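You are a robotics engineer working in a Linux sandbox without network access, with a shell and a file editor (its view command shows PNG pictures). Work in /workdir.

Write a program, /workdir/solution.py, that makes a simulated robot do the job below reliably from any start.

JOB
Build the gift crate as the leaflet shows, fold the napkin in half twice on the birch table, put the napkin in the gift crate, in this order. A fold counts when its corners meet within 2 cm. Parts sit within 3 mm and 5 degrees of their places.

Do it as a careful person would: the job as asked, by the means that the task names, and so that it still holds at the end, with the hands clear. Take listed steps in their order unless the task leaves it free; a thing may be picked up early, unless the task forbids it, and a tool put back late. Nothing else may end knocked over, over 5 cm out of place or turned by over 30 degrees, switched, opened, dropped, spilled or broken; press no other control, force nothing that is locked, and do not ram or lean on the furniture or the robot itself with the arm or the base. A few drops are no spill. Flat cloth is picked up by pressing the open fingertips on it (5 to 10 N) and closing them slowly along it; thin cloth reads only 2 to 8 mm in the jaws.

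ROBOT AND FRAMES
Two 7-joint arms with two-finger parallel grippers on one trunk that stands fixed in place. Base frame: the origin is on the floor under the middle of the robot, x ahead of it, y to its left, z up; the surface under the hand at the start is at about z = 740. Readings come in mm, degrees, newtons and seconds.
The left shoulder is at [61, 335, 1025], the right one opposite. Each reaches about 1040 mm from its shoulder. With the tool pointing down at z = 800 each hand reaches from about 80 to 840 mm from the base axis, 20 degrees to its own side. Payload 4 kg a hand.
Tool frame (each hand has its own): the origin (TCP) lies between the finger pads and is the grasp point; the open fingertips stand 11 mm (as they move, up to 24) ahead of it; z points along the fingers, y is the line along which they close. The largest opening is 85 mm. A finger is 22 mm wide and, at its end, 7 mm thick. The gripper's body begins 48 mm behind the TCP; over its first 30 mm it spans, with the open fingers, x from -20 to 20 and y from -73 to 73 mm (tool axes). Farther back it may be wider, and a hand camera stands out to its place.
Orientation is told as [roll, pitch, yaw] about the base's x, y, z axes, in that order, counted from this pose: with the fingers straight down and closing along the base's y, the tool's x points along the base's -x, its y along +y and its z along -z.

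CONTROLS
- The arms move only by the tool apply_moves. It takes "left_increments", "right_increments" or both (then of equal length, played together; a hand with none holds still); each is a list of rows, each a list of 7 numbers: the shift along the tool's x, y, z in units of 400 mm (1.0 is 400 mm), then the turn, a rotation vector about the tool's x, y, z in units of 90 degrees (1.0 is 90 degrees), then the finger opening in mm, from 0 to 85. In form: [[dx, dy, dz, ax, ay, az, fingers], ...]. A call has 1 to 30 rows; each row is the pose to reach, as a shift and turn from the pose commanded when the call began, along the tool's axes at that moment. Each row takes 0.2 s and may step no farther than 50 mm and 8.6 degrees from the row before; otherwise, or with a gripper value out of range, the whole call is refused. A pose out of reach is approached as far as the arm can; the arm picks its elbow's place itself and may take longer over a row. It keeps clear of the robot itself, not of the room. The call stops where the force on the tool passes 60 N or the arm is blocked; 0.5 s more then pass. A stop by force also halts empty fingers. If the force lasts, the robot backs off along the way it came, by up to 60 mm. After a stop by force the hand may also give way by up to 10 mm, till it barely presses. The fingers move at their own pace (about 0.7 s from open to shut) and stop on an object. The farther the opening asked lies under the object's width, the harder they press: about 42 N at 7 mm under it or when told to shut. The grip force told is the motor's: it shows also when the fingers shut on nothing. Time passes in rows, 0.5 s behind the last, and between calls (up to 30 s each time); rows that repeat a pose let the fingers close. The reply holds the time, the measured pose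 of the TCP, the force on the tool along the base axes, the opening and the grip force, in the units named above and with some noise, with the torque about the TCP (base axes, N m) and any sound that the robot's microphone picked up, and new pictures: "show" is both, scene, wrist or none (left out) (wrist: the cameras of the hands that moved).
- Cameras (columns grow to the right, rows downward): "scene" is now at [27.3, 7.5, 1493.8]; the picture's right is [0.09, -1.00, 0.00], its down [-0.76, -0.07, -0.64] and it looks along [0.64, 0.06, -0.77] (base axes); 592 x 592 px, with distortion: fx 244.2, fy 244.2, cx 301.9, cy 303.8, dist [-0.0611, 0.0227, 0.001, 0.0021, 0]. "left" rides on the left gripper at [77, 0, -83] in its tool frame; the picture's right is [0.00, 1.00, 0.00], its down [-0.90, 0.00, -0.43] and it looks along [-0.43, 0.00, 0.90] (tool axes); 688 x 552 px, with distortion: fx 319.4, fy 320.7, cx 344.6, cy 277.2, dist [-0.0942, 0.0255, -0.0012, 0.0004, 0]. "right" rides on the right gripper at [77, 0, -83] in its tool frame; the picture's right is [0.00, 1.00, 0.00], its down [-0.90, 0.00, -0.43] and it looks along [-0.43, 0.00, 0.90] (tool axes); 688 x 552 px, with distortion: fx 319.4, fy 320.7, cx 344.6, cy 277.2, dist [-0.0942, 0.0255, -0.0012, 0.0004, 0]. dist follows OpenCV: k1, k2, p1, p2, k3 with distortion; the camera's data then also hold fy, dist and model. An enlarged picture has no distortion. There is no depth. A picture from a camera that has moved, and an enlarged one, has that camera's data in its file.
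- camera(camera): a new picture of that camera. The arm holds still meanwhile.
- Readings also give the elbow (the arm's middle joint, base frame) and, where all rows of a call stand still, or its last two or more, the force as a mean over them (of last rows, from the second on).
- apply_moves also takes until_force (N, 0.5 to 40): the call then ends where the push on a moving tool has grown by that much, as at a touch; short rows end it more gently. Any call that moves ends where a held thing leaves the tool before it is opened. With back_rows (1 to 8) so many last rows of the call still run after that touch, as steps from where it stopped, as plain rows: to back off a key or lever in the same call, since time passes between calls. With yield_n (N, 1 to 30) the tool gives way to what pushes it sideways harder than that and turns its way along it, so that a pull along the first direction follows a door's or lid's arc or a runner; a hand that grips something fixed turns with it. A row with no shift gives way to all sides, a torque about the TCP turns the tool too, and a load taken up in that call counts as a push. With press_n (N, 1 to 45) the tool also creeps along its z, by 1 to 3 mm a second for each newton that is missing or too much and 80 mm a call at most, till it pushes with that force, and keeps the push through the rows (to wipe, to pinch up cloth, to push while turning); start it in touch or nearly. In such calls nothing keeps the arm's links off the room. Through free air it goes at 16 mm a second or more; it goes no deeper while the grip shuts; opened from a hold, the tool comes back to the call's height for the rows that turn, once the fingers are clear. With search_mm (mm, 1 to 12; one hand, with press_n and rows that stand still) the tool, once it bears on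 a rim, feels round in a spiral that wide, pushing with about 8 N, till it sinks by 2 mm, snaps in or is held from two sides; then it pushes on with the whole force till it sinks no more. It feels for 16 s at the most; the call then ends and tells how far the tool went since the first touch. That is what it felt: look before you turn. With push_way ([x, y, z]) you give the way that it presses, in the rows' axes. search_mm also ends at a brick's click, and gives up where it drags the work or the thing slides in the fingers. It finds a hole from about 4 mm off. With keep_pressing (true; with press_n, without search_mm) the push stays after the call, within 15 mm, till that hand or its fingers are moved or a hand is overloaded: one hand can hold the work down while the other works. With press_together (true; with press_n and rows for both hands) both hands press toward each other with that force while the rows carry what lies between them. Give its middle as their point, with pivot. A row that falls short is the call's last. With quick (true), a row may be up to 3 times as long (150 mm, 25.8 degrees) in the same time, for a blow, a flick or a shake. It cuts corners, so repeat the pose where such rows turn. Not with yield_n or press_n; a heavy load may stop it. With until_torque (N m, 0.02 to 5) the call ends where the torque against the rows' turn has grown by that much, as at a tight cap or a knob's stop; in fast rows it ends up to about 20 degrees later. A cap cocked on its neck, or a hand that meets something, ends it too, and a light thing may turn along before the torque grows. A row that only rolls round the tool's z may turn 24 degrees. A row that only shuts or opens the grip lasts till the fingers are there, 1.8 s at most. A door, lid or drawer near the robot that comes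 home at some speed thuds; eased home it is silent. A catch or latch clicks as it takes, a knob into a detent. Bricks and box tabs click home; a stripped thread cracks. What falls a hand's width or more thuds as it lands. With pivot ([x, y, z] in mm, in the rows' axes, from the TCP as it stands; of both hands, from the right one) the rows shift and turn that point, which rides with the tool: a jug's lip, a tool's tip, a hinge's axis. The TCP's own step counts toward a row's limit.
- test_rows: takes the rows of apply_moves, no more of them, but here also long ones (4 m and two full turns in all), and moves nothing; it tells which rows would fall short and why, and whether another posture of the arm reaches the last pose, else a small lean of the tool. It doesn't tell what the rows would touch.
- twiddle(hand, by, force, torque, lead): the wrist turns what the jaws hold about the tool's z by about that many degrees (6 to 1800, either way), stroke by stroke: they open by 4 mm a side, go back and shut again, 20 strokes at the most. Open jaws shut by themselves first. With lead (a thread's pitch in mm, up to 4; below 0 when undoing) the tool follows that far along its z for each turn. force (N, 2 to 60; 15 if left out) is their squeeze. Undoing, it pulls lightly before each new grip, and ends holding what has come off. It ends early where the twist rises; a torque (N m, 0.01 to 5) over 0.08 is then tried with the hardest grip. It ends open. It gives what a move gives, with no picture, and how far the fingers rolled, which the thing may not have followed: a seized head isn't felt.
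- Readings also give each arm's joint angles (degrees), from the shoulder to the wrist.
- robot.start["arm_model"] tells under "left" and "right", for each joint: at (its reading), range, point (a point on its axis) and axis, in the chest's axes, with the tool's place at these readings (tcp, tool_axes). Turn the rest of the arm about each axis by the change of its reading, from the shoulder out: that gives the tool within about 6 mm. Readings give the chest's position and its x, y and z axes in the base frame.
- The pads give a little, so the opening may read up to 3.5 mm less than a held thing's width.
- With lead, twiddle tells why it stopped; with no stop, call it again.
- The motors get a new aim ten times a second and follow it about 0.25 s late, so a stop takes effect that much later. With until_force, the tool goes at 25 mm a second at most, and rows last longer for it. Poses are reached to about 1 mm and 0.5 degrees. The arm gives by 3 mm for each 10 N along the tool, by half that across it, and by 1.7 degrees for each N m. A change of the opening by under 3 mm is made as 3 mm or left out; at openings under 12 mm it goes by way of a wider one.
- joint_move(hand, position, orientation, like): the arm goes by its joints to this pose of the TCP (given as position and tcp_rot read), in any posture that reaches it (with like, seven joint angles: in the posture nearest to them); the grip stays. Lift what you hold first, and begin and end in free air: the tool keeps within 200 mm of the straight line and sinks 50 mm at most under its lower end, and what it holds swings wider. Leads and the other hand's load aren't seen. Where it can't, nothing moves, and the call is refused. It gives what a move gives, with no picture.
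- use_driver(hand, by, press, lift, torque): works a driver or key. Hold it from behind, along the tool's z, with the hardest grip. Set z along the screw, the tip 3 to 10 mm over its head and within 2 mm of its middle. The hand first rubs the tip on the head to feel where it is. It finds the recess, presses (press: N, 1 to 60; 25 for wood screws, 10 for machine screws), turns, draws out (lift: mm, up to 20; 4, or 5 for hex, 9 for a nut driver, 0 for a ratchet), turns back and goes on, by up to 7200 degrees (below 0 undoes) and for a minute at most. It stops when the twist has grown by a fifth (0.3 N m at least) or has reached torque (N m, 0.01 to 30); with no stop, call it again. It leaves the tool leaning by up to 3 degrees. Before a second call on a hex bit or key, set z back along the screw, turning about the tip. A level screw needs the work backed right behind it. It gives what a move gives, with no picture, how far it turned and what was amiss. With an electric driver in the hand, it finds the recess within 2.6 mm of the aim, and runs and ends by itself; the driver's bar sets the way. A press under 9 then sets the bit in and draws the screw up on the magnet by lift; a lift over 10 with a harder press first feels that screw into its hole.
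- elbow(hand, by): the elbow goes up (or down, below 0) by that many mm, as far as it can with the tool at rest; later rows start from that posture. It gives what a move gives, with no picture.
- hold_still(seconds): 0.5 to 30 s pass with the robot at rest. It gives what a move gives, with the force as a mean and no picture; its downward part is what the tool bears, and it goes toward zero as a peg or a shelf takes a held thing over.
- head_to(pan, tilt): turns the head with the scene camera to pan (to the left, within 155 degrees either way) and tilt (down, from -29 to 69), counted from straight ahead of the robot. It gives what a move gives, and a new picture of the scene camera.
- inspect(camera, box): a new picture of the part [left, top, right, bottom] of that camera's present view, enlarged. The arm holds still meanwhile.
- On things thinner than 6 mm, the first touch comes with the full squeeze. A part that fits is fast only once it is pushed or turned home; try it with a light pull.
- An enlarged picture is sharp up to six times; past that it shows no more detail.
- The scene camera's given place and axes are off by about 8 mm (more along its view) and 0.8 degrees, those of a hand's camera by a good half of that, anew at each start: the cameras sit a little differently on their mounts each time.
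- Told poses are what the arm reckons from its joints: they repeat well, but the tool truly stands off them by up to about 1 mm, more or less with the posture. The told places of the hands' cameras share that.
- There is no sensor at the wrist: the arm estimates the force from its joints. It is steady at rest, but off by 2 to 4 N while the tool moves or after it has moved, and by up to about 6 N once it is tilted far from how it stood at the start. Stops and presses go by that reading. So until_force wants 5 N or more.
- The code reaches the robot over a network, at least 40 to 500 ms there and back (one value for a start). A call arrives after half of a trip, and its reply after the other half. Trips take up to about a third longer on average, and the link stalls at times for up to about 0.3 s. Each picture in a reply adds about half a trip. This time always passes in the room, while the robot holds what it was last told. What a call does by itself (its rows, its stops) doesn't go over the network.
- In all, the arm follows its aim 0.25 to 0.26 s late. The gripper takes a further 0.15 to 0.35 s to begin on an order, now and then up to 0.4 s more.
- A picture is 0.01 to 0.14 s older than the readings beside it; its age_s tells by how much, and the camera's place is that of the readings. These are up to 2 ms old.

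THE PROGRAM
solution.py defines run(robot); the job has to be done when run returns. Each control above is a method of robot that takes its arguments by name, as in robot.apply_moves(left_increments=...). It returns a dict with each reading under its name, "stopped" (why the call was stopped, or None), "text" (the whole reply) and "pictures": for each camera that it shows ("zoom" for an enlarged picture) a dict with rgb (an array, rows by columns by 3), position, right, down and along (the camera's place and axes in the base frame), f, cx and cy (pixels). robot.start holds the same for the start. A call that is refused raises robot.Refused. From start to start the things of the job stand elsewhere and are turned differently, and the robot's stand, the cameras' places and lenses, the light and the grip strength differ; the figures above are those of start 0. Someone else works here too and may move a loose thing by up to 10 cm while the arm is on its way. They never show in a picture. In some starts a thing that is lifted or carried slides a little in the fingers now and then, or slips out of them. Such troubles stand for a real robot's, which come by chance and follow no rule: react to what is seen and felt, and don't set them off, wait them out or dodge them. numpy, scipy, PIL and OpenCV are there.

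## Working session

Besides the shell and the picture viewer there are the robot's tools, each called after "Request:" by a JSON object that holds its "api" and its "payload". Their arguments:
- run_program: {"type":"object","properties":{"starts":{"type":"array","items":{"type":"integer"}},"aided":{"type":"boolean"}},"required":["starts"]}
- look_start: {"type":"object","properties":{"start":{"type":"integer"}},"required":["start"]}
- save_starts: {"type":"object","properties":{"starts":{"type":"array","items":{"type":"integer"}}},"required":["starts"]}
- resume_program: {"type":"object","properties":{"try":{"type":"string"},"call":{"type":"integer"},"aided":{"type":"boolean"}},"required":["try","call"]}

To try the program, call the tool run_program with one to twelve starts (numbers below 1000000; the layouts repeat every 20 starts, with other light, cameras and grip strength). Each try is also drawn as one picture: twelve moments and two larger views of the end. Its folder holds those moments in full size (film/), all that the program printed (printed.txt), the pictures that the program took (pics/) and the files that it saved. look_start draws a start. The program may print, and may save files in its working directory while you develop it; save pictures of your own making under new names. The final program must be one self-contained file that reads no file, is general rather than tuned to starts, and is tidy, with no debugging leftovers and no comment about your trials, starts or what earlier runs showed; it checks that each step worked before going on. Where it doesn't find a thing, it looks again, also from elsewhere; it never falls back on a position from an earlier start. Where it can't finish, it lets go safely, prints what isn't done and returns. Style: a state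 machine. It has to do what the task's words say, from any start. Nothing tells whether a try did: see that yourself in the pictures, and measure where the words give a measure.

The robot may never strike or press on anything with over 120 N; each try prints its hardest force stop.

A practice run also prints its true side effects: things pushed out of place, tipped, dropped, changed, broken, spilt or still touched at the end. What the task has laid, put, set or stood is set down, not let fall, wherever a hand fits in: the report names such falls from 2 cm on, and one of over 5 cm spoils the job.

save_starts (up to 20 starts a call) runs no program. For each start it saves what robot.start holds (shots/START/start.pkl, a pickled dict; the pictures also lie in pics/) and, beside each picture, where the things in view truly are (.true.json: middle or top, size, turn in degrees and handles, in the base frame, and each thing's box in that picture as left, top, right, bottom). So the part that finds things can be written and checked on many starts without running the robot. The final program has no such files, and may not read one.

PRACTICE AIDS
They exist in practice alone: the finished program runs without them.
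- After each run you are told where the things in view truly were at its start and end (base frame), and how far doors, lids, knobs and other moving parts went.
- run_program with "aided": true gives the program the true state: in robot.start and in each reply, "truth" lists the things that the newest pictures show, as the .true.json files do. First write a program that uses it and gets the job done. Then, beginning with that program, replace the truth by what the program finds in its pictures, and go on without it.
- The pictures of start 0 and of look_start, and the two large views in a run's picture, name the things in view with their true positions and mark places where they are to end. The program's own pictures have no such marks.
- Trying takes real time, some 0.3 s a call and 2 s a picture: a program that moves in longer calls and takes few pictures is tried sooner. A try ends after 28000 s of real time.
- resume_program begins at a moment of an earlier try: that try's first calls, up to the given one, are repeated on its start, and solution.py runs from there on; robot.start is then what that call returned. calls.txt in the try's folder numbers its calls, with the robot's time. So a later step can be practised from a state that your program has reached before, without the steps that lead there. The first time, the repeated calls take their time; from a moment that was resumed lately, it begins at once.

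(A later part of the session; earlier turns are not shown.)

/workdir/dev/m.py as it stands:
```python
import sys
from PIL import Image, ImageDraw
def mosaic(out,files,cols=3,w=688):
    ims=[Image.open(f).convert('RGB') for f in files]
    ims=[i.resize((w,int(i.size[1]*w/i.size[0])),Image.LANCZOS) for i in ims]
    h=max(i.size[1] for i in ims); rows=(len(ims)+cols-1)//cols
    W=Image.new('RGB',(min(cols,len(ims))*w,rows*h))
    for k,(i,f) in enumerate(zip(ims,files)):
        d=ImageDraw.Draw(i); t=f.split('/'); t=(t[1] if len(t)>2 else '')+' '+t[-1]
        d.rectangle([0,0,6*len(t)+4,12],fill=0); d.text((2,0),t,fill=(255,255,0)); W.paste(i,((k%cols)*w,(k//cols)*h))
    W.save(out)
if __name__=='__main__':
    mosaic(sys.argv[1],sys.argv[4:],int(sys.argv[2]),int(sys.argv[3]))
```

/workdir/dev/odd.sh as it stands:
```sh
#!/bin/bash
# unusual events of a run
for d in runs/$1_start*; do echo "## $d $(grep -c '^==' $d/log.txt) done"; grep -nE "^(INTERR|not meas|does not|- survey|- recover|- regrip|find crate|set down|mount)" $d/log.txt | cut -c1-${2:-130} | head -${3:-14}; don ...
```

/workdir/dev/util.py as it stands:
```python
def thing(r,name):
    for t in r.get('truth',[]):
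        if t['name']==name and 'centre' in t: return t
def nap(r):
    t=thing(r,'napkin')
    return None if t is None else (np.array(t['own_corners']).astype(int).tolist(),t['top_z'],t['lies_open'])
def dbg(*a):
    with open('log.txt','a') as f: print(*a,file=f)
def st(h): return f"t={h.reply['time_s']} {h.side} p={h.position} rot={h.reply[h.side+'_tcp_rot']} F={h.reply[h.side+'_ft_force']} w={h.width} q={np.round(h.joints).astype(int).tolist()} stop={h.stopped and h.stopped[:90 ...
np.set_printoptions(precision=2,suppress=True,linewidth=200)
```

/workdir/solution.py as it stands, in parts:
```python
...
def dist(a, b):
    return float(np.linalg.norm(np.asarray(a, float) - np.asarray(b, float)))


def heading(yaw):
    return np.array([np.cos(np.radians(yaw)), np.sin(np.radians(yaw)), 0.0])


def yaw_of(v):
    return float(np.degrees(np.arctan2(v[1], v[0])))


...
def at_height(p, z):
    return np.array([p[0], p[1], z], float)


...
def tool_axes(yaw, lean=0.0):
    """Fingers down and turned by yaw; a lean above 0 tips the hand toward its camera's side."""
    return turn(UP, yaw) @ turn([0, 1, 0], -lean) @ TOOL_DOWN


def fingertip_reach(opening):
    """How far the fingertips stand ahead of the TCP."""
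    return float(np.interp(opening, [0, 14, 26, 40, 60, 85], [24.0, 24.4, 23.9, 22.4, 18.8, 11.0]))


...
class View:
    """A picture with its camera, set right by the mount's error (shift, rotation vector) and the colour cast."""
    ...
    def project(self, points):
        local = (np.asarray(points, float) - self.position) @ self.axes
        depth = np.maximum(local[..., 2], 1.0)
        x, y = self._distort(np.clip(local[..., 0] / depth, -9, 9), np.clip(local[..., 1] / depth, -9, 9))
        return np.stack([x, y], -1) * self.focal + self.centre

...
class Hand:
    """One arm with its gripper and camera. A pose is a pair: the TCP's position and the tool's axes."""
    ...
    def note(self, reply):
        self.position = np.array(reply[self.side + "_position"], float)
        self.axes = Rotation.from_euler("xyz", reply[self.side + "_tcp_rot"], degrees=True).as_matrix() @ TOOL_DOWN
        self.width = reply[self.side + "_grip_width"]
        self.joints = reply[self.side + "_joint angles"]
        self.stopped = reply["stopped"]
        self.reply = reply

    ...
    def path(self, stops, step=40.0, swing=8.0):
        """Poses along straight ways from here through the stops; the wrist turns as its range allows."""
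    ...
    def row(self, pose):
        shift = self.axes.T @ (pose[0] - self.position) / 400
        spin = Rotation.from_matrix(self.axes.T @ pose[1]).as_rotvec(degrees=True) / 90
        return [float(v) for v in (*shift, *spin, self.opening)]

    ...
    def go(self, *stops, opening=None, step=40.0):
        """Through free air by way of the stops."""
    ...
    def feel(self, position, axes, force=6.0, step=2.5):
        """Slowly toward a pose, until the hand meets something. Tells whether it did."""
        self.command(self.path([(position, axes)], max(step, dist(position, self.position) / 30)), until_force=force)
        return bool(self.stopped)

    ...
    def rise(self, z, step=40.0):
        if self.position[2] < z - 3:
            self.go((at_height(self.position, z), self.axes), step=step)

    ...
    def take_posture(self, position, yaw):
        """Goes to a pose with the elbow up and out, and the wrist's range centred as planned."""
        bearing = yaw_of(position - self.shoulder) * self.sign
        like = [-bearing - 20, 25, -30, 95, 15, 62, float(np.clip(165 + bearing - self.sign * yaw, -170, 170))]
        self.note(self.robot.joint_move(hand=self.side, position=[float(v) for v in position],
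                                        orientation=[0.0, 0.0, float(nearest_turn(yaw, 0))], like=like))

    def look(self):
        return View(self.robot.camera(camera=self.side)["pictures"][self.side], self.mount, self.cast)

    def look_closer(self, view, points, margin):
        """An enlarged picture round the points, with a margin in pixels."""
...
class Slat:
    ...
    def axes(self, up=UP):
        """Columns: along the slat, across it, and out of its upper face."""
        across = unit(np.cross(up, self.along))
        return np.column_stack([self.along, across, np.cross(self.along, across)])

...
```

```bash
cd /workdir; mkdir -p keep && cp -r src keep/src_crate1; dev/odd.sh 012 170 | grep -v "mount\|find crate"; grep -c "crate zoom" runs/012*/log.txt; grep -h "crate zoom" runs/012_start64/log.txt | head -5; for d in runs/012*; do echo $d $(grep -c "^- aim" $d/log.txt) $(grep -c "^- take" $d/log.txt) $(grep "^in hole" $d/log.txt | cut -c9-12 | sort | head -2); done
```

```text
## runs/012_start48 10 done
163:- regrip_slat
164:set down [ 318.32 -285.78  775.05] t=383.4 right p=[ 318.2 -285.2  775.4] rot=[0.3, -12.2, -90.2] F=[-0.5, 0.7, 4.2] w=14.1 q=[44, 33, 28, 138, -11, 16, 81] stop=stop
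189:- regrip_slat
190:set down [ 317.56 -296.36  775.64] t=446.2 right p=[ 317.3 -295.9  775.9] rot=[0.0, -20.2, -90.0] F=[-0.7, 0.4, 2.4] w=14.1 q=[47, 35, 26, 136, 11, 20, 54] stop=stopp
## runs/012_start53 10 done
## runs/012_start55 10 done
184:- survey
## runs/012_start64 10 done
182:- regrip_slat
183:set down [ 425.59 -446.31  776.14] t=476.9 right p=[ 425.9 -446.6  776.4] rot=[-0.2, -12.4, 89.7] F=[1.2, -0.9, 0.9] w=14.0 q=[11, 52, 58, 115, -62, 63, -7] stop=stop
## runs/012_start66 10 done
68:INTERRUPTED stopped in row 3 (right hand): the held thing left the tool; the commanded pose is now the measured one t=169.5 right p=[ 495.9 -452.7  799.3] rot=[0.1, 0.
69:- recover
70:- survey
79:INTERRUPTED stopped in row 6 (right hand): the held thing left the tool; the commanded pose is now the measured one t=193.9 right p=[ 473.9 -388.1  852.9] rot=[0.3, 0.
80:- recover
81:- survey
215:- regrip_slat
217:set down [ 452.68 -548.22  774.57] t=501.2 right p=[ 452.7 -548.2  774.6] rot=[0.1, 0.5, 75.7] F=[-0.2, -1.7, 1.6] w=14.1 q=[125, -46, 144, 107, 41, 41, -110] stop=st
## runs/012_start79 10 done
30:- survey
runs/012_start48/log.txt:0
runs/012_start53/log.txt:5
runs/012_start55/log.txt:2
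runs/012_start64/log.txt:0
runs/012_start66/log.txt:0
runs/012_start79/log.txt:1
runs/012_start48 10 12 0.52 0.61
runs/012_start53 10 10 0.28 0.41
runs/012_start55 10 11 0.45 0.50
runs/012_start64 10 11 0.54 0.58
runs/012_start66 11 16 0.37 0.50
runs/012_start79 10 11 0.46 0.49
```

```bash
cd /workdir && sed -n '62,92p;196,222p' runs/012_start66/log.txt | cut -c1-175; sed -n 178,188p runs/012_start55/log.txt | cut -c1-150
```

```text
- choose_slat
- inspect_slat
slat orange [ 495.53 -574.96  757.13  496.14 -366.96  757.56] cost 0.09916131820764776 hold [-18.    0.   16.9] [1. 0. 0.]
- take_slat
down [ 495.89 -452.99  774.28] t=166.5 right p=[ 496.3 -452.8  774. ] rot=[-0.1, 0.4, -90.3] F=[-1.1, -1.7, -1.2] w=26.5 q=[-7, 41, 14, 105, -16, 36, 120] stop=None
grip t=168.2 right p=[ 496.2 -452.8  773.9] rot=[-0.1, 0.3, -90.3] F=[-1.0, -1.8, -1.3] w=14.1 q=[-7, 41, 14, 105, -16, 36, 120] stop=None
INTERRUPTED stopped in row 3 (right hand): the held thing left the tool; the commanded pose is now the measured one t=169.5 right p=[ 495.9 -452.7  799.3] rot=[0.1, 0.4, -89.8
- recover
- survey
crate [ 386.74 -173.22  751.09] -20.06 [0.45 0.43 0.35 0.48]
- choose_slat
- inspect_slat
slat orange [ 493.12 -574.52  757.17  495.74 -366.53  757.04] cost 0.09639228203702999 hold [-18.    0.   16.9] [1. 0. 0.]
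- take_slat
down [ 494.66 -452.51  773.99] t=189.2 right p=[ 493.9 -452.3  773.6] rot=[-0.1, 0.2, -90.9] F=[0.2, -1.2, 0.1] w=25.6 q=[-3, 42, 20, 106, -22, 37, 125] stop=None
grip t=191.1 right p=[ 494.  -452.3  773.8] rot=[0.0, 0.2, -90.9] F=[0.4, -1.4, 0.2] w=14.1 q=[-3, 42, 20, 106, -22, 37, 125] stop=None
- aim_slat
INTERRUPTED stopped in row 6 (right hand): the held thing left the tool; the commanded pose is now the measured one t=193.9 right p=[ 473.9 -388.1  852.9] rot=[0.3, 0.2, -116.
- recover
- survey
crate [ 386.84 -173.02  751.09] -20.06 [0.46 0.43 0.35 0.48]
- choose_slat
- inspect_slat
slat orange [ 454.13 -542.53  757.63  505.4  -340.95  755.99] cost 0.02864663926667063 hold [-18.    0.   16.9] [1. 0. 0.]
- take_slat
down [ 484.23 -424.17  773.57] t=213.4 right p=[ 484.  -423.4  773.1] rot=[-0.1, -0.7, -104.4] F=[-0.5, -0.9, 0.4] w=26.0 q=[8, 42, 30, 109, -32, 37, 117] stop=None
grip t=215.2 right p=[ 485.  -423.5  773. ] rot=[-0.1, -0.7, -104.4] F=[-0.6, -0.8, -0.1] w=14.1 q=[8, 42, 30, 109, -32, 37, 117] stop=None
- aim_slat
held [-19.39   0.84  14.99] [100.     0.06   0.  ] True
crate [ 386.84 -173.02  751.09] -20.06 [0.55 0.6 ]
- thread_slat
== 9 of 10 slats are in place 417.4
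- choose_slat
- inspect_slat
slat purple [ 227.49 -398.94  750.63  218.86 -606.75  749.18] cost 1.1618860237119062 hold [-32.    0.   16.9] [1. 0. 0.]
- take_slat
down [ 221.84 -534.94  766.58] t=438.5 right p=[ 221.9 -534.4  771.9] rot=[0.1, -0.3, 87.7] F=[0.1, -0.9, 0.9] w=26.0 q=[114, -30, 169, 141, 30, 11, -66] stop=stopped in row 7
- inspect_slat
slat purple [ 227.86 -398.58  748.99  219.02 -606.39  749.28] cost 9.144974543854454 hold [-32.    0.   16.9] [1. 0. 0.]
- take_slat
down [ 222.08 -534.43  766.08] t=448.1 right p=[ 222.6 -534.6  771.7] rot=[-0.3, 0.0, 87.4] F=[0.1, -0.8, 1.8] w=25.6 q=[114, -30, 168, 141, 32, 11, -69] stop=stopped in row 7
- inspect_slat
slat purple [ 218.75 -606.45  748.82  227.62 -398.64  749.  ] cost 9.187785574565597 hold [-96.03   0.   -29.3 ] [0.88 0.   0.47]
- take_slat
down [ 227.39 -404.1   768.21] t=470.7 right p=[ 227.6 -403.8  774.1] rot=[0.1, 28.0, -92.2] F=[-0.4, -0.9, 0.9] w=26.0 q=[76, -82, 95, 141, 64, 64, 58] stop=stopped in row 6 
- inspect_slat
slat purple [ 227.69 -398.73  749.99  218.67 -606.53  749.25] cost 13.489836610461964 hold [-110.     0.    16.9] [1. 0. 0.]
- take_slat
down [ 218.4  -612.59  766.13] t=491.2 right p=[ 218.  -612.1  766.8] rot=[0.0, -0.2, 87.7] F=[-0.1, -1.8, 0.9] w=26.0 q=[90, -39, 145, 130, 53, 26, -81] stop=None
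grip t=493.1 right p=[ 218.  -612.2  766.9] rot=[0.0, -0.2, 87.7] F=[-0.7, -1.4, 0.3] w=14.1 q=[90, -39, 145, 130, 53, 26, -81] stop=None
- regrip_slat
held [-110.     0.    16.9] [100.   0.   0.] False
set down [ 452.68 -548.22  774.57] t=501.2 right p=[ 452.7 -548.2  774.6] rot=[0.1, 0.5, 75.7] F=[-0.2, -1.7, 1.6] w=14.1 q=[125, -46, 144, 107, 41, 41, -110] stop=stopped in 
- inspect_slat
slat purple [ 452.67 -542.94  757.3   505.48 -341.76  757.17] cost 0.026454023045388908 hold [-18.    0.   16.9] [1. 0. 0.]
- take_slat
down [ 483.65 -424.93  774.13] t=521.0 right p=[ 484.  -424.9  774.5] rot=[0.3, -0.1, -104.9] F=[-0.5, -1.0, -0.8] w=26.5 q=[124, -68, 104, 110, 74, 70, 27] stop=None
grip t=522.6 right p=[ 484.  -424.9  774.5] rot=[0.3, 0.0, -104.9] F=[-0.4, -1.0, -0.9] w=14.1 q=[124, -68, 104, 110, 74, 70, 27] stop=None
- choose_slat
- inspect_slat
slat purple [ 297.69 -416.48  757.65  308.   -208.73  757.67] cost 0.08579437111167067 hold [-18.    0.   16.9] [1. 0. 0.]
- take_slat
down [ 303.74 -294.63  774.57] t=351.3 right p=[ 303.6 -294.9  774.3] rot=[-0.1, 0.0, -92.7] F=[2.4, -2.2, 2.2] w=25.7 q=[17, 29, 12, 144, -34, 10, 11
grip t=353.2 right p=[ 303.6 -294.9  774.5] rot=[0.0, 0.0, -92.7] F=[2.3, -2.2, 2.3] w=0.0 q=[17, 28, 12, 144, -34, 10, 115] stop=None
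- survey
crate [435.44 -24.13 751.77] 3.45 [0.7  0.46 0.18 0.43]
- choose_slat
- inspect_slat
slat purple [ 354.34 -434.16  757.62  418.02 -236.14  756.35] cost 0.01087339380391512 hold [-18.    0.   16.9] [1. 0. 0.]
```

```bash
cd /workdir && cat > dev/nap.py <<'E'
def both(L,R,ls,rs,step=30.0,**kw):
    a=L.path(ls,step); b=R.path(rs,step); n=max(len(a),len(b))
    def res(h,P):
        idx=np.round(np.linspace(0,len(P),n+1)[1:]).astype(int); Q=[h.pose]+P; return [Q[i] for i in idx]
    if len(ls)==1:
        def lin(h,stop):
            d=dist(stop[0],h.position); from scipy.spatial.transform import Slerp
            S=Slerp([0,1],Rotation.from_matrix([h.axes,stop[1]]))
            return [(h.position+(stop[0]-h.position)*t,S(t).as_matrix()) for t in np.arange(1,n+1)/n]
        a,b=lin(L,ls[0]),lin(R,rs[0])
    else: a,b=res(L,a),res(R,b)
    for k in range(0,n,28):
        r=L.robot.apply_moves(left_increments=[L.row(p) for p in a[k:k+28]],right_increments=[R.row(p) for p in b[k:k+28]],**kw)
        L.note(r); R.note(r)
        if r['stopped']: dbg('STOP',r['stopped']); return False
    return True
def pinch(h,p,axes,w0=60,press=7,dw=3,ztop=760):
    tip=axes[:,2]*fingertip_reach(w0)
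    h.go((at_height(p,ztop+60)-tip,axes),opening=w0); h.go((at_height(p,ztop+6)-tip,axes),step=20)
    h.feel(at_height(p,735)-tip,axes,5,2.5); z=h.position[2]+tip[2]
    ws=[w0,w0]+list(np.arange(w0-dw,11,-dw))+[0,0,0]
    t0=h.reply['time_s']
    h.note(h.robot.apply_moves(**{h.side+'_increments':[[0,0,0,0,0,0,float(w)] for w in ws]},press_n=press)); h.opening=0
    dbg('pinch',h.side,'touch tip z',round(z,1),'end tip z',round(h.position[2]-24,1),'w',h.width,'dt',round(h.reply['time_s']-t0,1))
    return h.width
def spy(robot,P,half=70):
    v=View(robot.start['pictures']['scene']) if 'scene' in robot.start['pictures'] else SCENE[0]
    u,w=v.project(np.array(P,float)); u=np.clip(u,half,592-half); w=np.clip(w,half,592-half)
    r=robot.inspect(camera='scene',box=[int(u-half),int(w-half),int(u+half),int(w+half)]); dbg('  nap',nap(r)); return r
def corners(robot):
    r=robot.camera(camera='scene'); SCENE[:]=[View(r['pictures']['scene'])]; t=thing(r,'napkin'); return np.array(t['own_corners'])
SCENE=[]
E
cat > dev/e7.py <<'E'
def run(robot):
    L=Hand(robot,'left'); R=Hand(robot,'right')
    C=np.array(thing(robot.start,'napkin')['own_corners']); c=C.mean(0); a=yaw_of(C[2]-C[1]+C[3]-C[0])
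    R.rise(1060); R.take_posture(np.array([400,-250,1060.]),-90)
    L.rise(1060); L.take_posture(np.array([450,380,1060.]),20); dbg(st(L))
    L.go((at_height(c-heading(a)*20,930),tool_axes(a+10))); dbg(st(L)); v=L.look(); L.look_closer(v,C,30)
    L.go((at_height(c-heading(a)*130,860),tool_axes(a+10,20))); dbg(st(L)); v=L.look(); L.look_closer(v,C,30)
    L.go((at_height(c+heading(a+90)*130,880),tool_axes(a+270,15))); dbg(st(L)); v=L.look(); L.look_closer(v,C,30)
E
mk(){ cat src/[a-f]_*.py dev/util.py dev/nap.py dev/$1.py > solution.py; }; mk e7; echo 'cd /workdir; cat src/[a-f]_*.py dev/util.py dev/nap.py dev/$1.py > solution.py; python3 -c "import solution"' > dev/mk; chmod +x dev/mk
```

```text
(no output)
```

Request:
{"api": "run_program", "payload": {"starts": [0], "aided": true}}

```text
start 0: the program ran to its end; ended at 22 s after 14 calls; force stops 0; side effects: none; picture: runs/013_start0/film.png
truly, at the start (base frame, mm): gift crate middle [453.0, -53.0, 770.0], turned -102.0 degrees; purple slat middle [298.0, -368.0, 752.0], turned -90.0 degrees; purple slat middle [334.0, -370.0, 752.0], turned -90.0 degrees; orange slat middle [511.0, -368.0, 752.0], turned -90.0 degrees; orange slat middle [547.0, -370.0, 752.0], turned -90.0 degrees; purple slat middle [369.0, -372.0, 752.0], turned -90.0 degrees; purple slat middle [405.0, -368.0, 752.0], turned -90.0 degrees; orange slat middle [582.0, -372.0, 752.0], turned -90.0 degrees; orange slat middle [780.0, -375.0, 744.0], turned -71.0 degrees; purple slat middle [440.0, -370.0, 752.0], turned -90.0 degrees; purple slat middle [476.0, -372.0, 752.0], turned -90.0 degrees; napkin middle [671.0, 378.0, 759.0], its own corners [[612.0, 483.0, 745.0], [576.0, 305.0, 756.0], [726.0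, 270.0, 745.0], [768.0, 447.0, 745.0]], 30% lying open; birch table top [548.0, 50.0, 740.0], turned -90.0 degrees; gift crate top [453.0, -53.0, 751.0], turned -102.0 degrees; crate leaflet middle [725.0, 7.0, 873.0], turned -91.0 degrees; slat board middle [458.0, -370.0, 744.0], turned -90.0 degrees
truly, at the end (base frame, mm): gift crate middle [453.0, -53.0, 770.0], turned -102.0 degrees; purple slat middle [298.0, -368.0, 752.0], turned -90.0 degrees; purple slat middle [334.0, -370.0, 752.0], turned -90.0 degrees; orange slat middle [511.0, -368.0, 752.0], turned -90.0 degrees; orange slat middle [547.0, -370.0, 752.0], turned -90.0 degrees; purple slat middle [369.0, -372.0, 752.0], turned -90.0 degrees; purple slat middle [405.0, -368.0, 752.0], turned -90.0 degrees; orange slat middle [582.0, -372.0, 752.0], turned -90.0 degrees; orange slat middle [780.0, -375.0, 744.0], turned -71.0 degrees; purple slat middle [440.0, -370.0, 752.0], turned -90.0 degrees; purple slat middle [476.0, -372.0, 752.0], turned -90.0 degrees; napkin middle [671.0, 378.0, 759.0], its own corners [[612.0, 483.0, 745.0], [576.0, 305.0, 756.0], [726.0, 270.0, 745.0], [768.0, 447.0, 745.0]], 30% lying open; birch table top [548.0, 50.0, 740.0], turned -90.0 degrees; gift crate top [453.0, -53.0, 751.0], turned -102.0 degrees; napkin tray middle [672.0, 377.0, 748.0], turned -101.0 degrees; slat board middle [458.0, -370.0, 744.0], turned -90.0 degrees
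```

```bash
cd /workdir && cut -c1-170 runs/013_start0/log.txt; rm -f v/a.png; python3 dev/m.py v/a.png 3 640 runs/013_start0/pics/*zoom.png
```

```text
t=8.1 left p=[ 449.8  380.2 1059.8] rot=[-0.1, 0.0, 20.2] F=[0.5, 0.5, 1.8] w=85.1 q=[-43, 17, -48, 89, 13, 79, 154] stop=None
t=10.6 left p=[651.5 381.1 931.2] rot=[0.3, -0.2, -3.3] F=[1.5, 1.7, 0.8] w=85.1 q=[-23, 50, -43, 62, 32, 79, 169] stop=None
t=12.4 left p=[542.8 405.1 860.7] rot=[-0.3, -20.0, -2.8] F=[-2.1, 0.3, 1.5] w=85.1 q=[-52, 43, -60, 113, 64, 37, 137] stop=None
t=22.1 left p=[700.6 502.4 880.7] rot=[0.1, -15.1, -102.9] F=[0.3, 0.8, 2.0] w=85.1 q=[-24, 69, -16, 22, 2, 98, -60] stop=None
```

View /workdir/v/a.png

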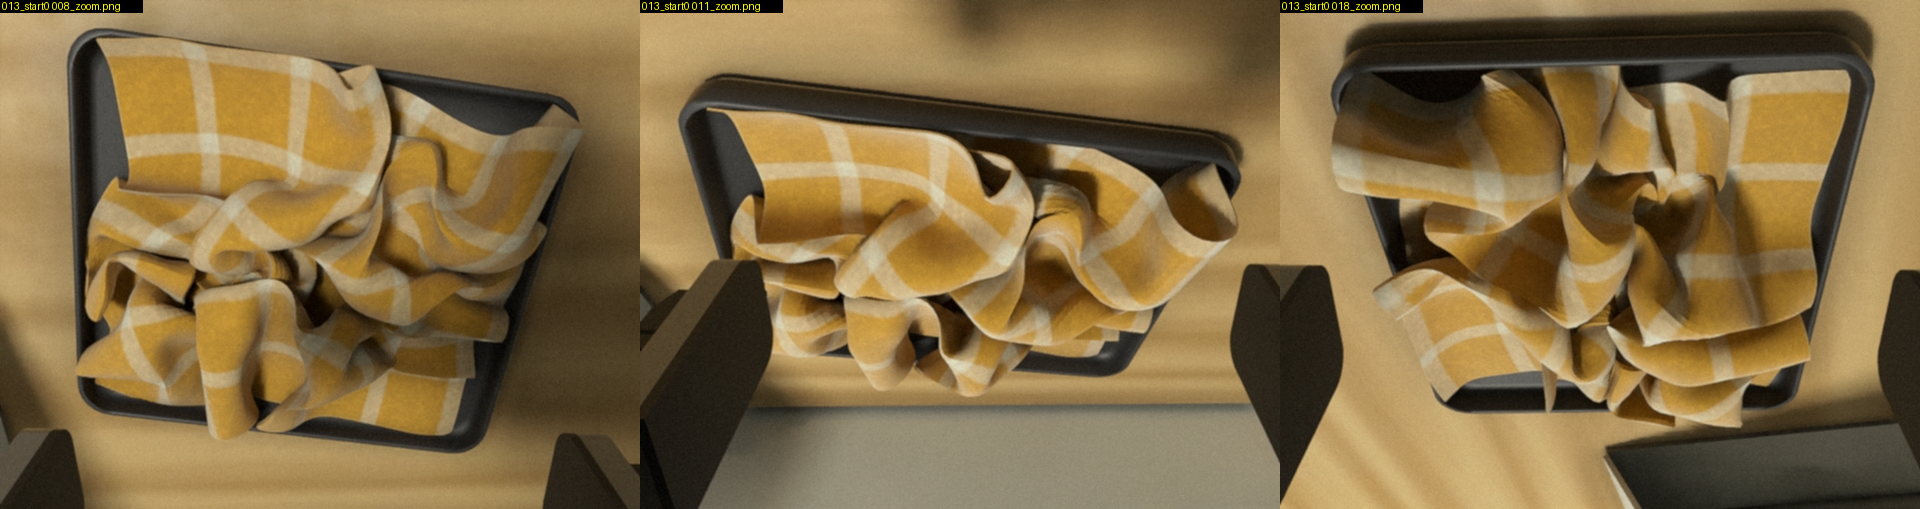

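```bash
cd /workdir; ls; ls src dev; wc -l src/*.py; cat src/a_core.py
```

```text
dev
keep
pics
runs
shots
solution.py
src
start0
v
dev:
base.py
e1.py
e2.py
e3.py
e4.py
e5.py
e6.py
e7.py
held.pkl
m.py
mk
mounts.pkl
nap.py
odd.sh
off.py
plan_all.py
t1.py
t2.py
t3.py
t4.py
t5.py
t6.py
util.py

src:
a_core.py
b_slats.py
c_crate.py
f_build.py
z_run.py
  305 src/a_core.py
  218 src/b_slats.py
  200 src/c_crate.py
  331 src/f_build.py
   96 src/z_run.py
 1150 total
"""Builds the gift crate, folds the napkin twice on the table and lays it in the crate.

Lengths are in mm and angles in degrees, in the base frame unless said otherwise.
"""
import collections
import itertools

import cv2
import numpy as np
from scipy import ndimage, optimize, stats
from scipy.spatial.transform import Rotation

UP = np.array([0.0, 0.0, 1.0])
TOOL_DOWN = np.diag([-1.0, 1.0, -1.0])
USUAL_CAST = np.array([0.05, -0.1])     # the tints of white, until a camera's own are measured


class Trouble(Exception):
    """The job cannot be carried on."""


class Interrupted(Exception):
    """A move through free air was stopped: the hand met something or lost what it held."""


# ---------------------------------------------------------------- geometry

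def unit(v):
    v = np.asarray(v, float)
    return v / np.linalg.norm(v, axis=-1, keepdims=True)


def dist(a, b):
    return float(np.linalg.norm(np.asarray(a, float) - np.asarray(b, float)))


def heading(yaw):
    return np.array([np.cos(np.radians(yaw)), np.sin(np.radians(yaw)), 0.0])


def yaw_of(v):
    return float(np.degrees(np.arctan2(v[1], v[0])))


def nearest_turn(angle, to, period=360.0):
    """The angle, give or take whole periods, that lies nearest to another."""
    return to + (angle - to + period / 2) % period - period / 2


def at_height(p, z):
    return np.array([p[0], p[1], z], float)


def turn(axis, angle):
    return Rotation.from_rotvec(unit(axis) * angle, degrees=True).as_matrix()


def tool_axes(yaw, lean=0.0):
    """Fingers down and turned by yaw; a lean above 0 tips the hand toward its camera's side."""
    return turn(UP, yaw) @ turn([0, 1, 0], -lean) @ TOOL_DOWN


def fingertip_reach(opening):
    """How far the fingertips stand ahead of the TCP."""
    return float(np.interp(opening, [0, 14, 26, 40, 60, 85], [24.0, 24.4, 23.9, 22.4, 18.8, 11.0]))


# ---------------------------------------------------------------- pictures

class View:
    """A picture with its camera, set right by the mount's error (shift, rotation vector) and the colour cast."""

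    def __init__(self, picture, mount=np.zeros(6), cast=USUAL_CAST):
        self.picture, self.cast = picture, cast
        self.rgb = np.asarray(picture["rgb"])
        self.height, self.width = self.rgb.shape[:2]
        self.set_mount(mount)
        self.focal = np.array([picture["f"], picture.get("fy", picture["f"])], float)
        self.centre = np.array([picture["cx"], picture["cy"]], float) - 0.5
        self.distortion = np.array(picture.get("dist", np.zeros(5)), float)
        self.smooth = cv2.GaussianBlur(self.rgb.astype(np.float32), (0, 0), 0.8)

    def set_mount(self, mount):
        told = np.column_stack([self.picture[k] for k in ("right", "down", "along")])
        self.position = np.asarray(self.picture["position"], float) + told @ mount[:3]
        self.axes = told @ Rotation.from_rotvec(mount[3:], degrees=True).as_matrix()

    def _distort(self, x, y):
        k1, k2, p1, p2, k3 = self.distortion
        r2 = x * x + y * y
        gain = 1 + r2 * (k1 + r2 * (k2 + r2 * k3))
        return (x * gain + 2 * p1 * x * y + p2 * (r2 + 2 * x * x),
                y * gain + p1 * (r2 + 2 * y * y) + 2 * p2 * x * y)

    def project(self, points):
        local = (np.asarray(points, float) - self.position) @ self.axes
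        depth = np.maximum(local[..., 2], 1.0)
        x, y = self._distort(np.clip(local[..., 0] / depth, -9, 9), np.clip(local[..., 1] / depth, -9, 9))
        return np.stack([x, y], -1) * self.focal + self.centre

    def ray(self, pixels):
        seen = (np.asarray(pixels, float) - self.centre) / self.focal
        ideal = seen.copy()
        for _ in range(12):
            ideal += seen - np.stack(self._distort(ideal[..., 0], ideal[..., 1]), -1)
        return unit(np.concatenate([ideal, np.ones_like(ideal[..., :1])], -1) @ self.axes.T)

    def on_level(self, pixels, z):
        rays = self.ray(pixels)
        return self.position + rays * ((z - self.position[2]) / rays[..., 2:])

    def shows(self, points, margin=2):
        px = self.project(points)
        return ((px[..., 0] >= margin) & (px[..., 0] < self.width - margin)
                & (px[..., 1] >= margin) & (px[..., 1] < self.height - margin))

    def mm_per_pixel(self, point):
        return dist(point, self.position) / self.focal[0]

    def colours(self, points):
        return sample(self.smooth, self.project(points))

    def tints(self, points):
        """Red and blue against green, as log ratios: shade hardly changes them."""
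        colours = self.colours(points)
        red, green, blue = np.moveaxis(np.log(colours + 8.0), -1, 0)
        cut_off = 0.12 * ramp(colours[..., 0], 235, 252) * ramp(red - green, 0.1, 0.25)
        return red - green + cut_off - self.cast[0], blue - green - self.cast[1]

    def outline_fit(self, points, tangents, shifts, faint):
        """How well (up to 1) a model outline lies on the picture's edges, for each shift in pixels.

        faint is the relative step in colour per pixel that counts as half an edge.
        """
        pixels = self.project(points)
        along = unit(self.project(points + 0.1 * tangents) - pixels)
        at = pixels + shifts[..., None, :]
        level = np.linalg.norm(sample(self.smooth, at), axis=-1) + 20
        edge, clutter = (np.linalg.norm(sample(self.smooth, at + d / 2) - sample(self.smooth, at - d / 2), axis=-1)
                         for d in (along[:, ::-1] * [1, -1], along))
        return ((edge - clutter) / (edge + clutter + faint * level)).mean(-1)


def square_of_shifts(span, step):
    steps = np.arange(-span, span + step / 2, step)
    return np.stack(np.meshgrid(steps, steps, indexing="ij"), -1)


def sample(image, pixels):
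    shape = pixels.shape[:-1]
    flat = pixels.astype(np.float32).reshape(-1, 2)
    flat = np.pad(flat, ((0, -len(flat) % 1024), (0, 0))).reshape(-1, 1024, 2)
    found = cv2.remap(image, flat, None, cv2.INTER_LINEAR, borderMode=cv2.BORDER_REPLICATE)
    return found.reshape(-1, *image.shape[2:])[:int(np.prod(shape))].reshape(*shape, *image.shape[2:])


def ramp(values, zero, one):
    return np.clip((values - zero) / (one - zero), 0, 1)


class Grid:
    """A level raster in space: rows run along x, columns along y."""

    def __init__(self, low, high, z, step):
        self.low, self.z, self.step = np.array(low[:2], float), z, step
        x, y = np.meshgrid(np.arange(low[0], high[0], step), np.arange(low[1], high[1], step), indexing="ij")
        self.points = np.stack([x, y, np.full_like(x, z, dtype=float)], -1)
        self.shape = x.shape

    def point(self, cells):
        xy = self.low + np.asarray(cells, float) * self.step
        return np.concatenate([xy, np.full_like(xy[..., :1], self.z)], -1)

    def cell(self, points):
        return (np.asarray(points, float)[..., :2] - self.low) / self.step

    def read(self, image, points):
        return ndimage.map_coordinates(image, np.moveaxis(self.cell(points), -1, 0), order=1)


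def peak(scores):
    """Place of the highest score in a 2D array, between its cells."""
    best = np.array(np.unravel_index(np.argmax(scores), scores.shape))
    place = best.astype(float)
    for axis, step in enumerate(np.eye(2, dtype=int)):
        if 0 < best[axis] < scores.shape[axis] - 1:
            a, b, c = (scores[tuple(best + k * step)] for k in (-1, 0, 1))
            place[axis] += 0.5 * (a - c) / min(a - 2 * b + c, -1e-9)
    return place


# ---------------------------------------------------------------- arms

class Hand:
    """One arm with its gripper and camera. A pose is a pair: the TCP's position and the tool's axes."""

    def __init__(self, robot, side):
        self.robot, self.side = robot, side
        self.sign = 1 if side == "left" else -1
        self.shoulder = np.array(robot.start["arm_model"][side]["point"][1]) + robot.start["chest position"]
        self.mount, self.cast = np.zeros(6), USUAL_CAST
        self.note(robot.start)
        self.opening = min(self.width, 85.0)

    def note(self, reply):
        self.position = np.array(reply[self.side + "_position"], float)
        self.axes = Rotation.from_euler("xyz", reply[self.side + "_tcp_rot"], degrees=True).as_matrix() @ TOOL_DOWN
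        self.width = reply[self.side + "_grip_width"]
        self.joints = reply[self.side + "_joint angles"]
        self.stopped = reply["stopped"]
        self.reply = reply

    @property
    def pose(self):
        return self.position, self.axes

    def wrist_yaw(self, axes):
        """Yaw, counted within the range that this arm's wrist turns through."""
        return nearest_turn(yaw_of(axes[:, 1]) - 90, 140 * self.sign)

    def reaches(self, position, axes):
        wrist = position - 309.5 * axes[:, 2]
        bend = self.sign * (self.wrist_yaw(axes) - yaw_of(wrist - self.shoulder))
        return 256 < dist(wrist, self.shoulder) < 720 and 5 < bend < 325

    def over_shoulder_zone(self, position, axes):
        """The pose, raised if the arm cannot fold so far."""
        wrist = position - 309.5 * axes[:, 2] - self.shoulder
        if np.linalg.norm(wrist) < 255:
            position = position + UP * (np.sqrt(255 ** 2 - wrist[0] ** 2 - wrist[1] ** 2) - wrist[2])
        return position, axes

    def path(self, stops, step=40.0, swing=8.0):
        """Poses along straight ways from here through the stops; the wrist turns as its range allows."""
        poses = [self.pose]
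        for position, axes in stops:
            start, start_axes = poses[-1]
            spin = self.wrist_yaw(axes) - self.wrist_yaw(start_axes)
            rest = Rotation.from_matrix(start_axes.T @ turn(UP, -spin) @ axes).as_rotvec(degrees=True)
            count = int(np.ceil(max(dist(position, start) / step, (abs(spin) + np.linalg.norm(rest)) / swing) - 1e-3))
            poses += [(start + (position - start) * t,
                       turn(UP, spin * t) @ start_axes @ Rotation.from_rotvec(rest * t, degrees=True).as_matrix())
                      for t in np.linspace(0, 1, count + 1)[1:]]
        return poses[1:] or poses

    def row(self, pose):
        shift = self.axes.T @ (pose[0] - self.position) / 400
        spin = Rotation.from_matrix(self.axes.T @ pose[1]).as_rotvec(degrees=True) / 90
        return [float(v) for v in (*shift, *spin, self.opening)]

    def command(self, poses, **options):
        self.note(self.robot.apply_moves(**{self.side + "_increments": [self.row(pose) for pose in poses]}, **options))

    def go(self, *stops, opening=None, step=40.0):
        """Through free air by way of the stops."""
        if opening is not None:
            self.opening = opening
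        poses = [self.over_shoulder_zone(*pose) for pose in self.path(stops, step)]
        while poses:
            chunk, poses = poses[:14], poses[14:]
            self.command(self.path(chunk, 49.0, 8.5)[:30])
            if self.stopped:
                raise Interrupted(self.stopped)
            if dist(self.position, chunk[-1][0]) > 12 or dist(self.axes, chunk[-1][1]) > 0.15:
                raise Interrupted("the arm fell short")

    def feel(self, position, axes, force=6.0, step=2.5):
        """Slowly toward a pose, until the hand meets something. Tells whether it did."""
        self.command(self.path([(position, axes)], max(step, dist(position, self.position) / 30)), until_force=force)
        return bool(self.stopped)

    def settle(self, position, axes):
        """Small corrections until the pose is met closely."""
        for _ in range(4):
            off = np.degrees(Rotation.from_matrix(self.axes.T @ axes).magnitude())
            if dist(self.position[:2], position[:2]) + 1.8 * off < 0.7 and abs(self.position[2] - position[2]) < 1.5:
                break
            self.go((position, axes))

    def rise(self, z, step=40.0):
        if self.position[2] < z - 3:
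            self.go((at_height(self.position, z), self.axes), step=step)

    def grip(self, opening):
        self.opening = opening
        self.command([self.pose] * 3)

    def take_posture(self, position, yaw):
        """Goes to a pose with the elbow up and out, and the wrist's range centred as planned."""
        bearing = yaw_of(position - self.shoulder) * self.sign
        like = [-bearing - 20, 25, -30, 95, 15, 62, float(np.clip(165 + bearing - self.sign * yaw, -170, 170))]
        self.note(self.robot.joint_move(hand=self.side, position=[float(v) for v in position],
                                        orientation=[0.0, 0.0, float(nearest_turn(yaw, 0))], like=like))

    def look(self):
        return View(self.robot.camera(camera=self.side)["pictures"][self.side], self.mount, self.cast)

    def look_closer(self, view, points, margin):
        """An enlarged picture round the points, with a margin in pixels."""
        pixels, size = view.project(points), np.array([view.width, view.height], float)
        low, high = pixels.min(0) - margin, pixels.max(0) + margin
        half = size / 2 * np.clip(((high - low) / size).max(), 1 / 6, 1)
        middle = np.clip((low + high) / 2, half, size - half)
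        box = [int(round(v)) for v in (*(middle - half), *(middle + half))]
        return View(self.robot.inspect(camera=self.side, box=box)["pictures"]["zoom"], self.mount, self.cast)
```

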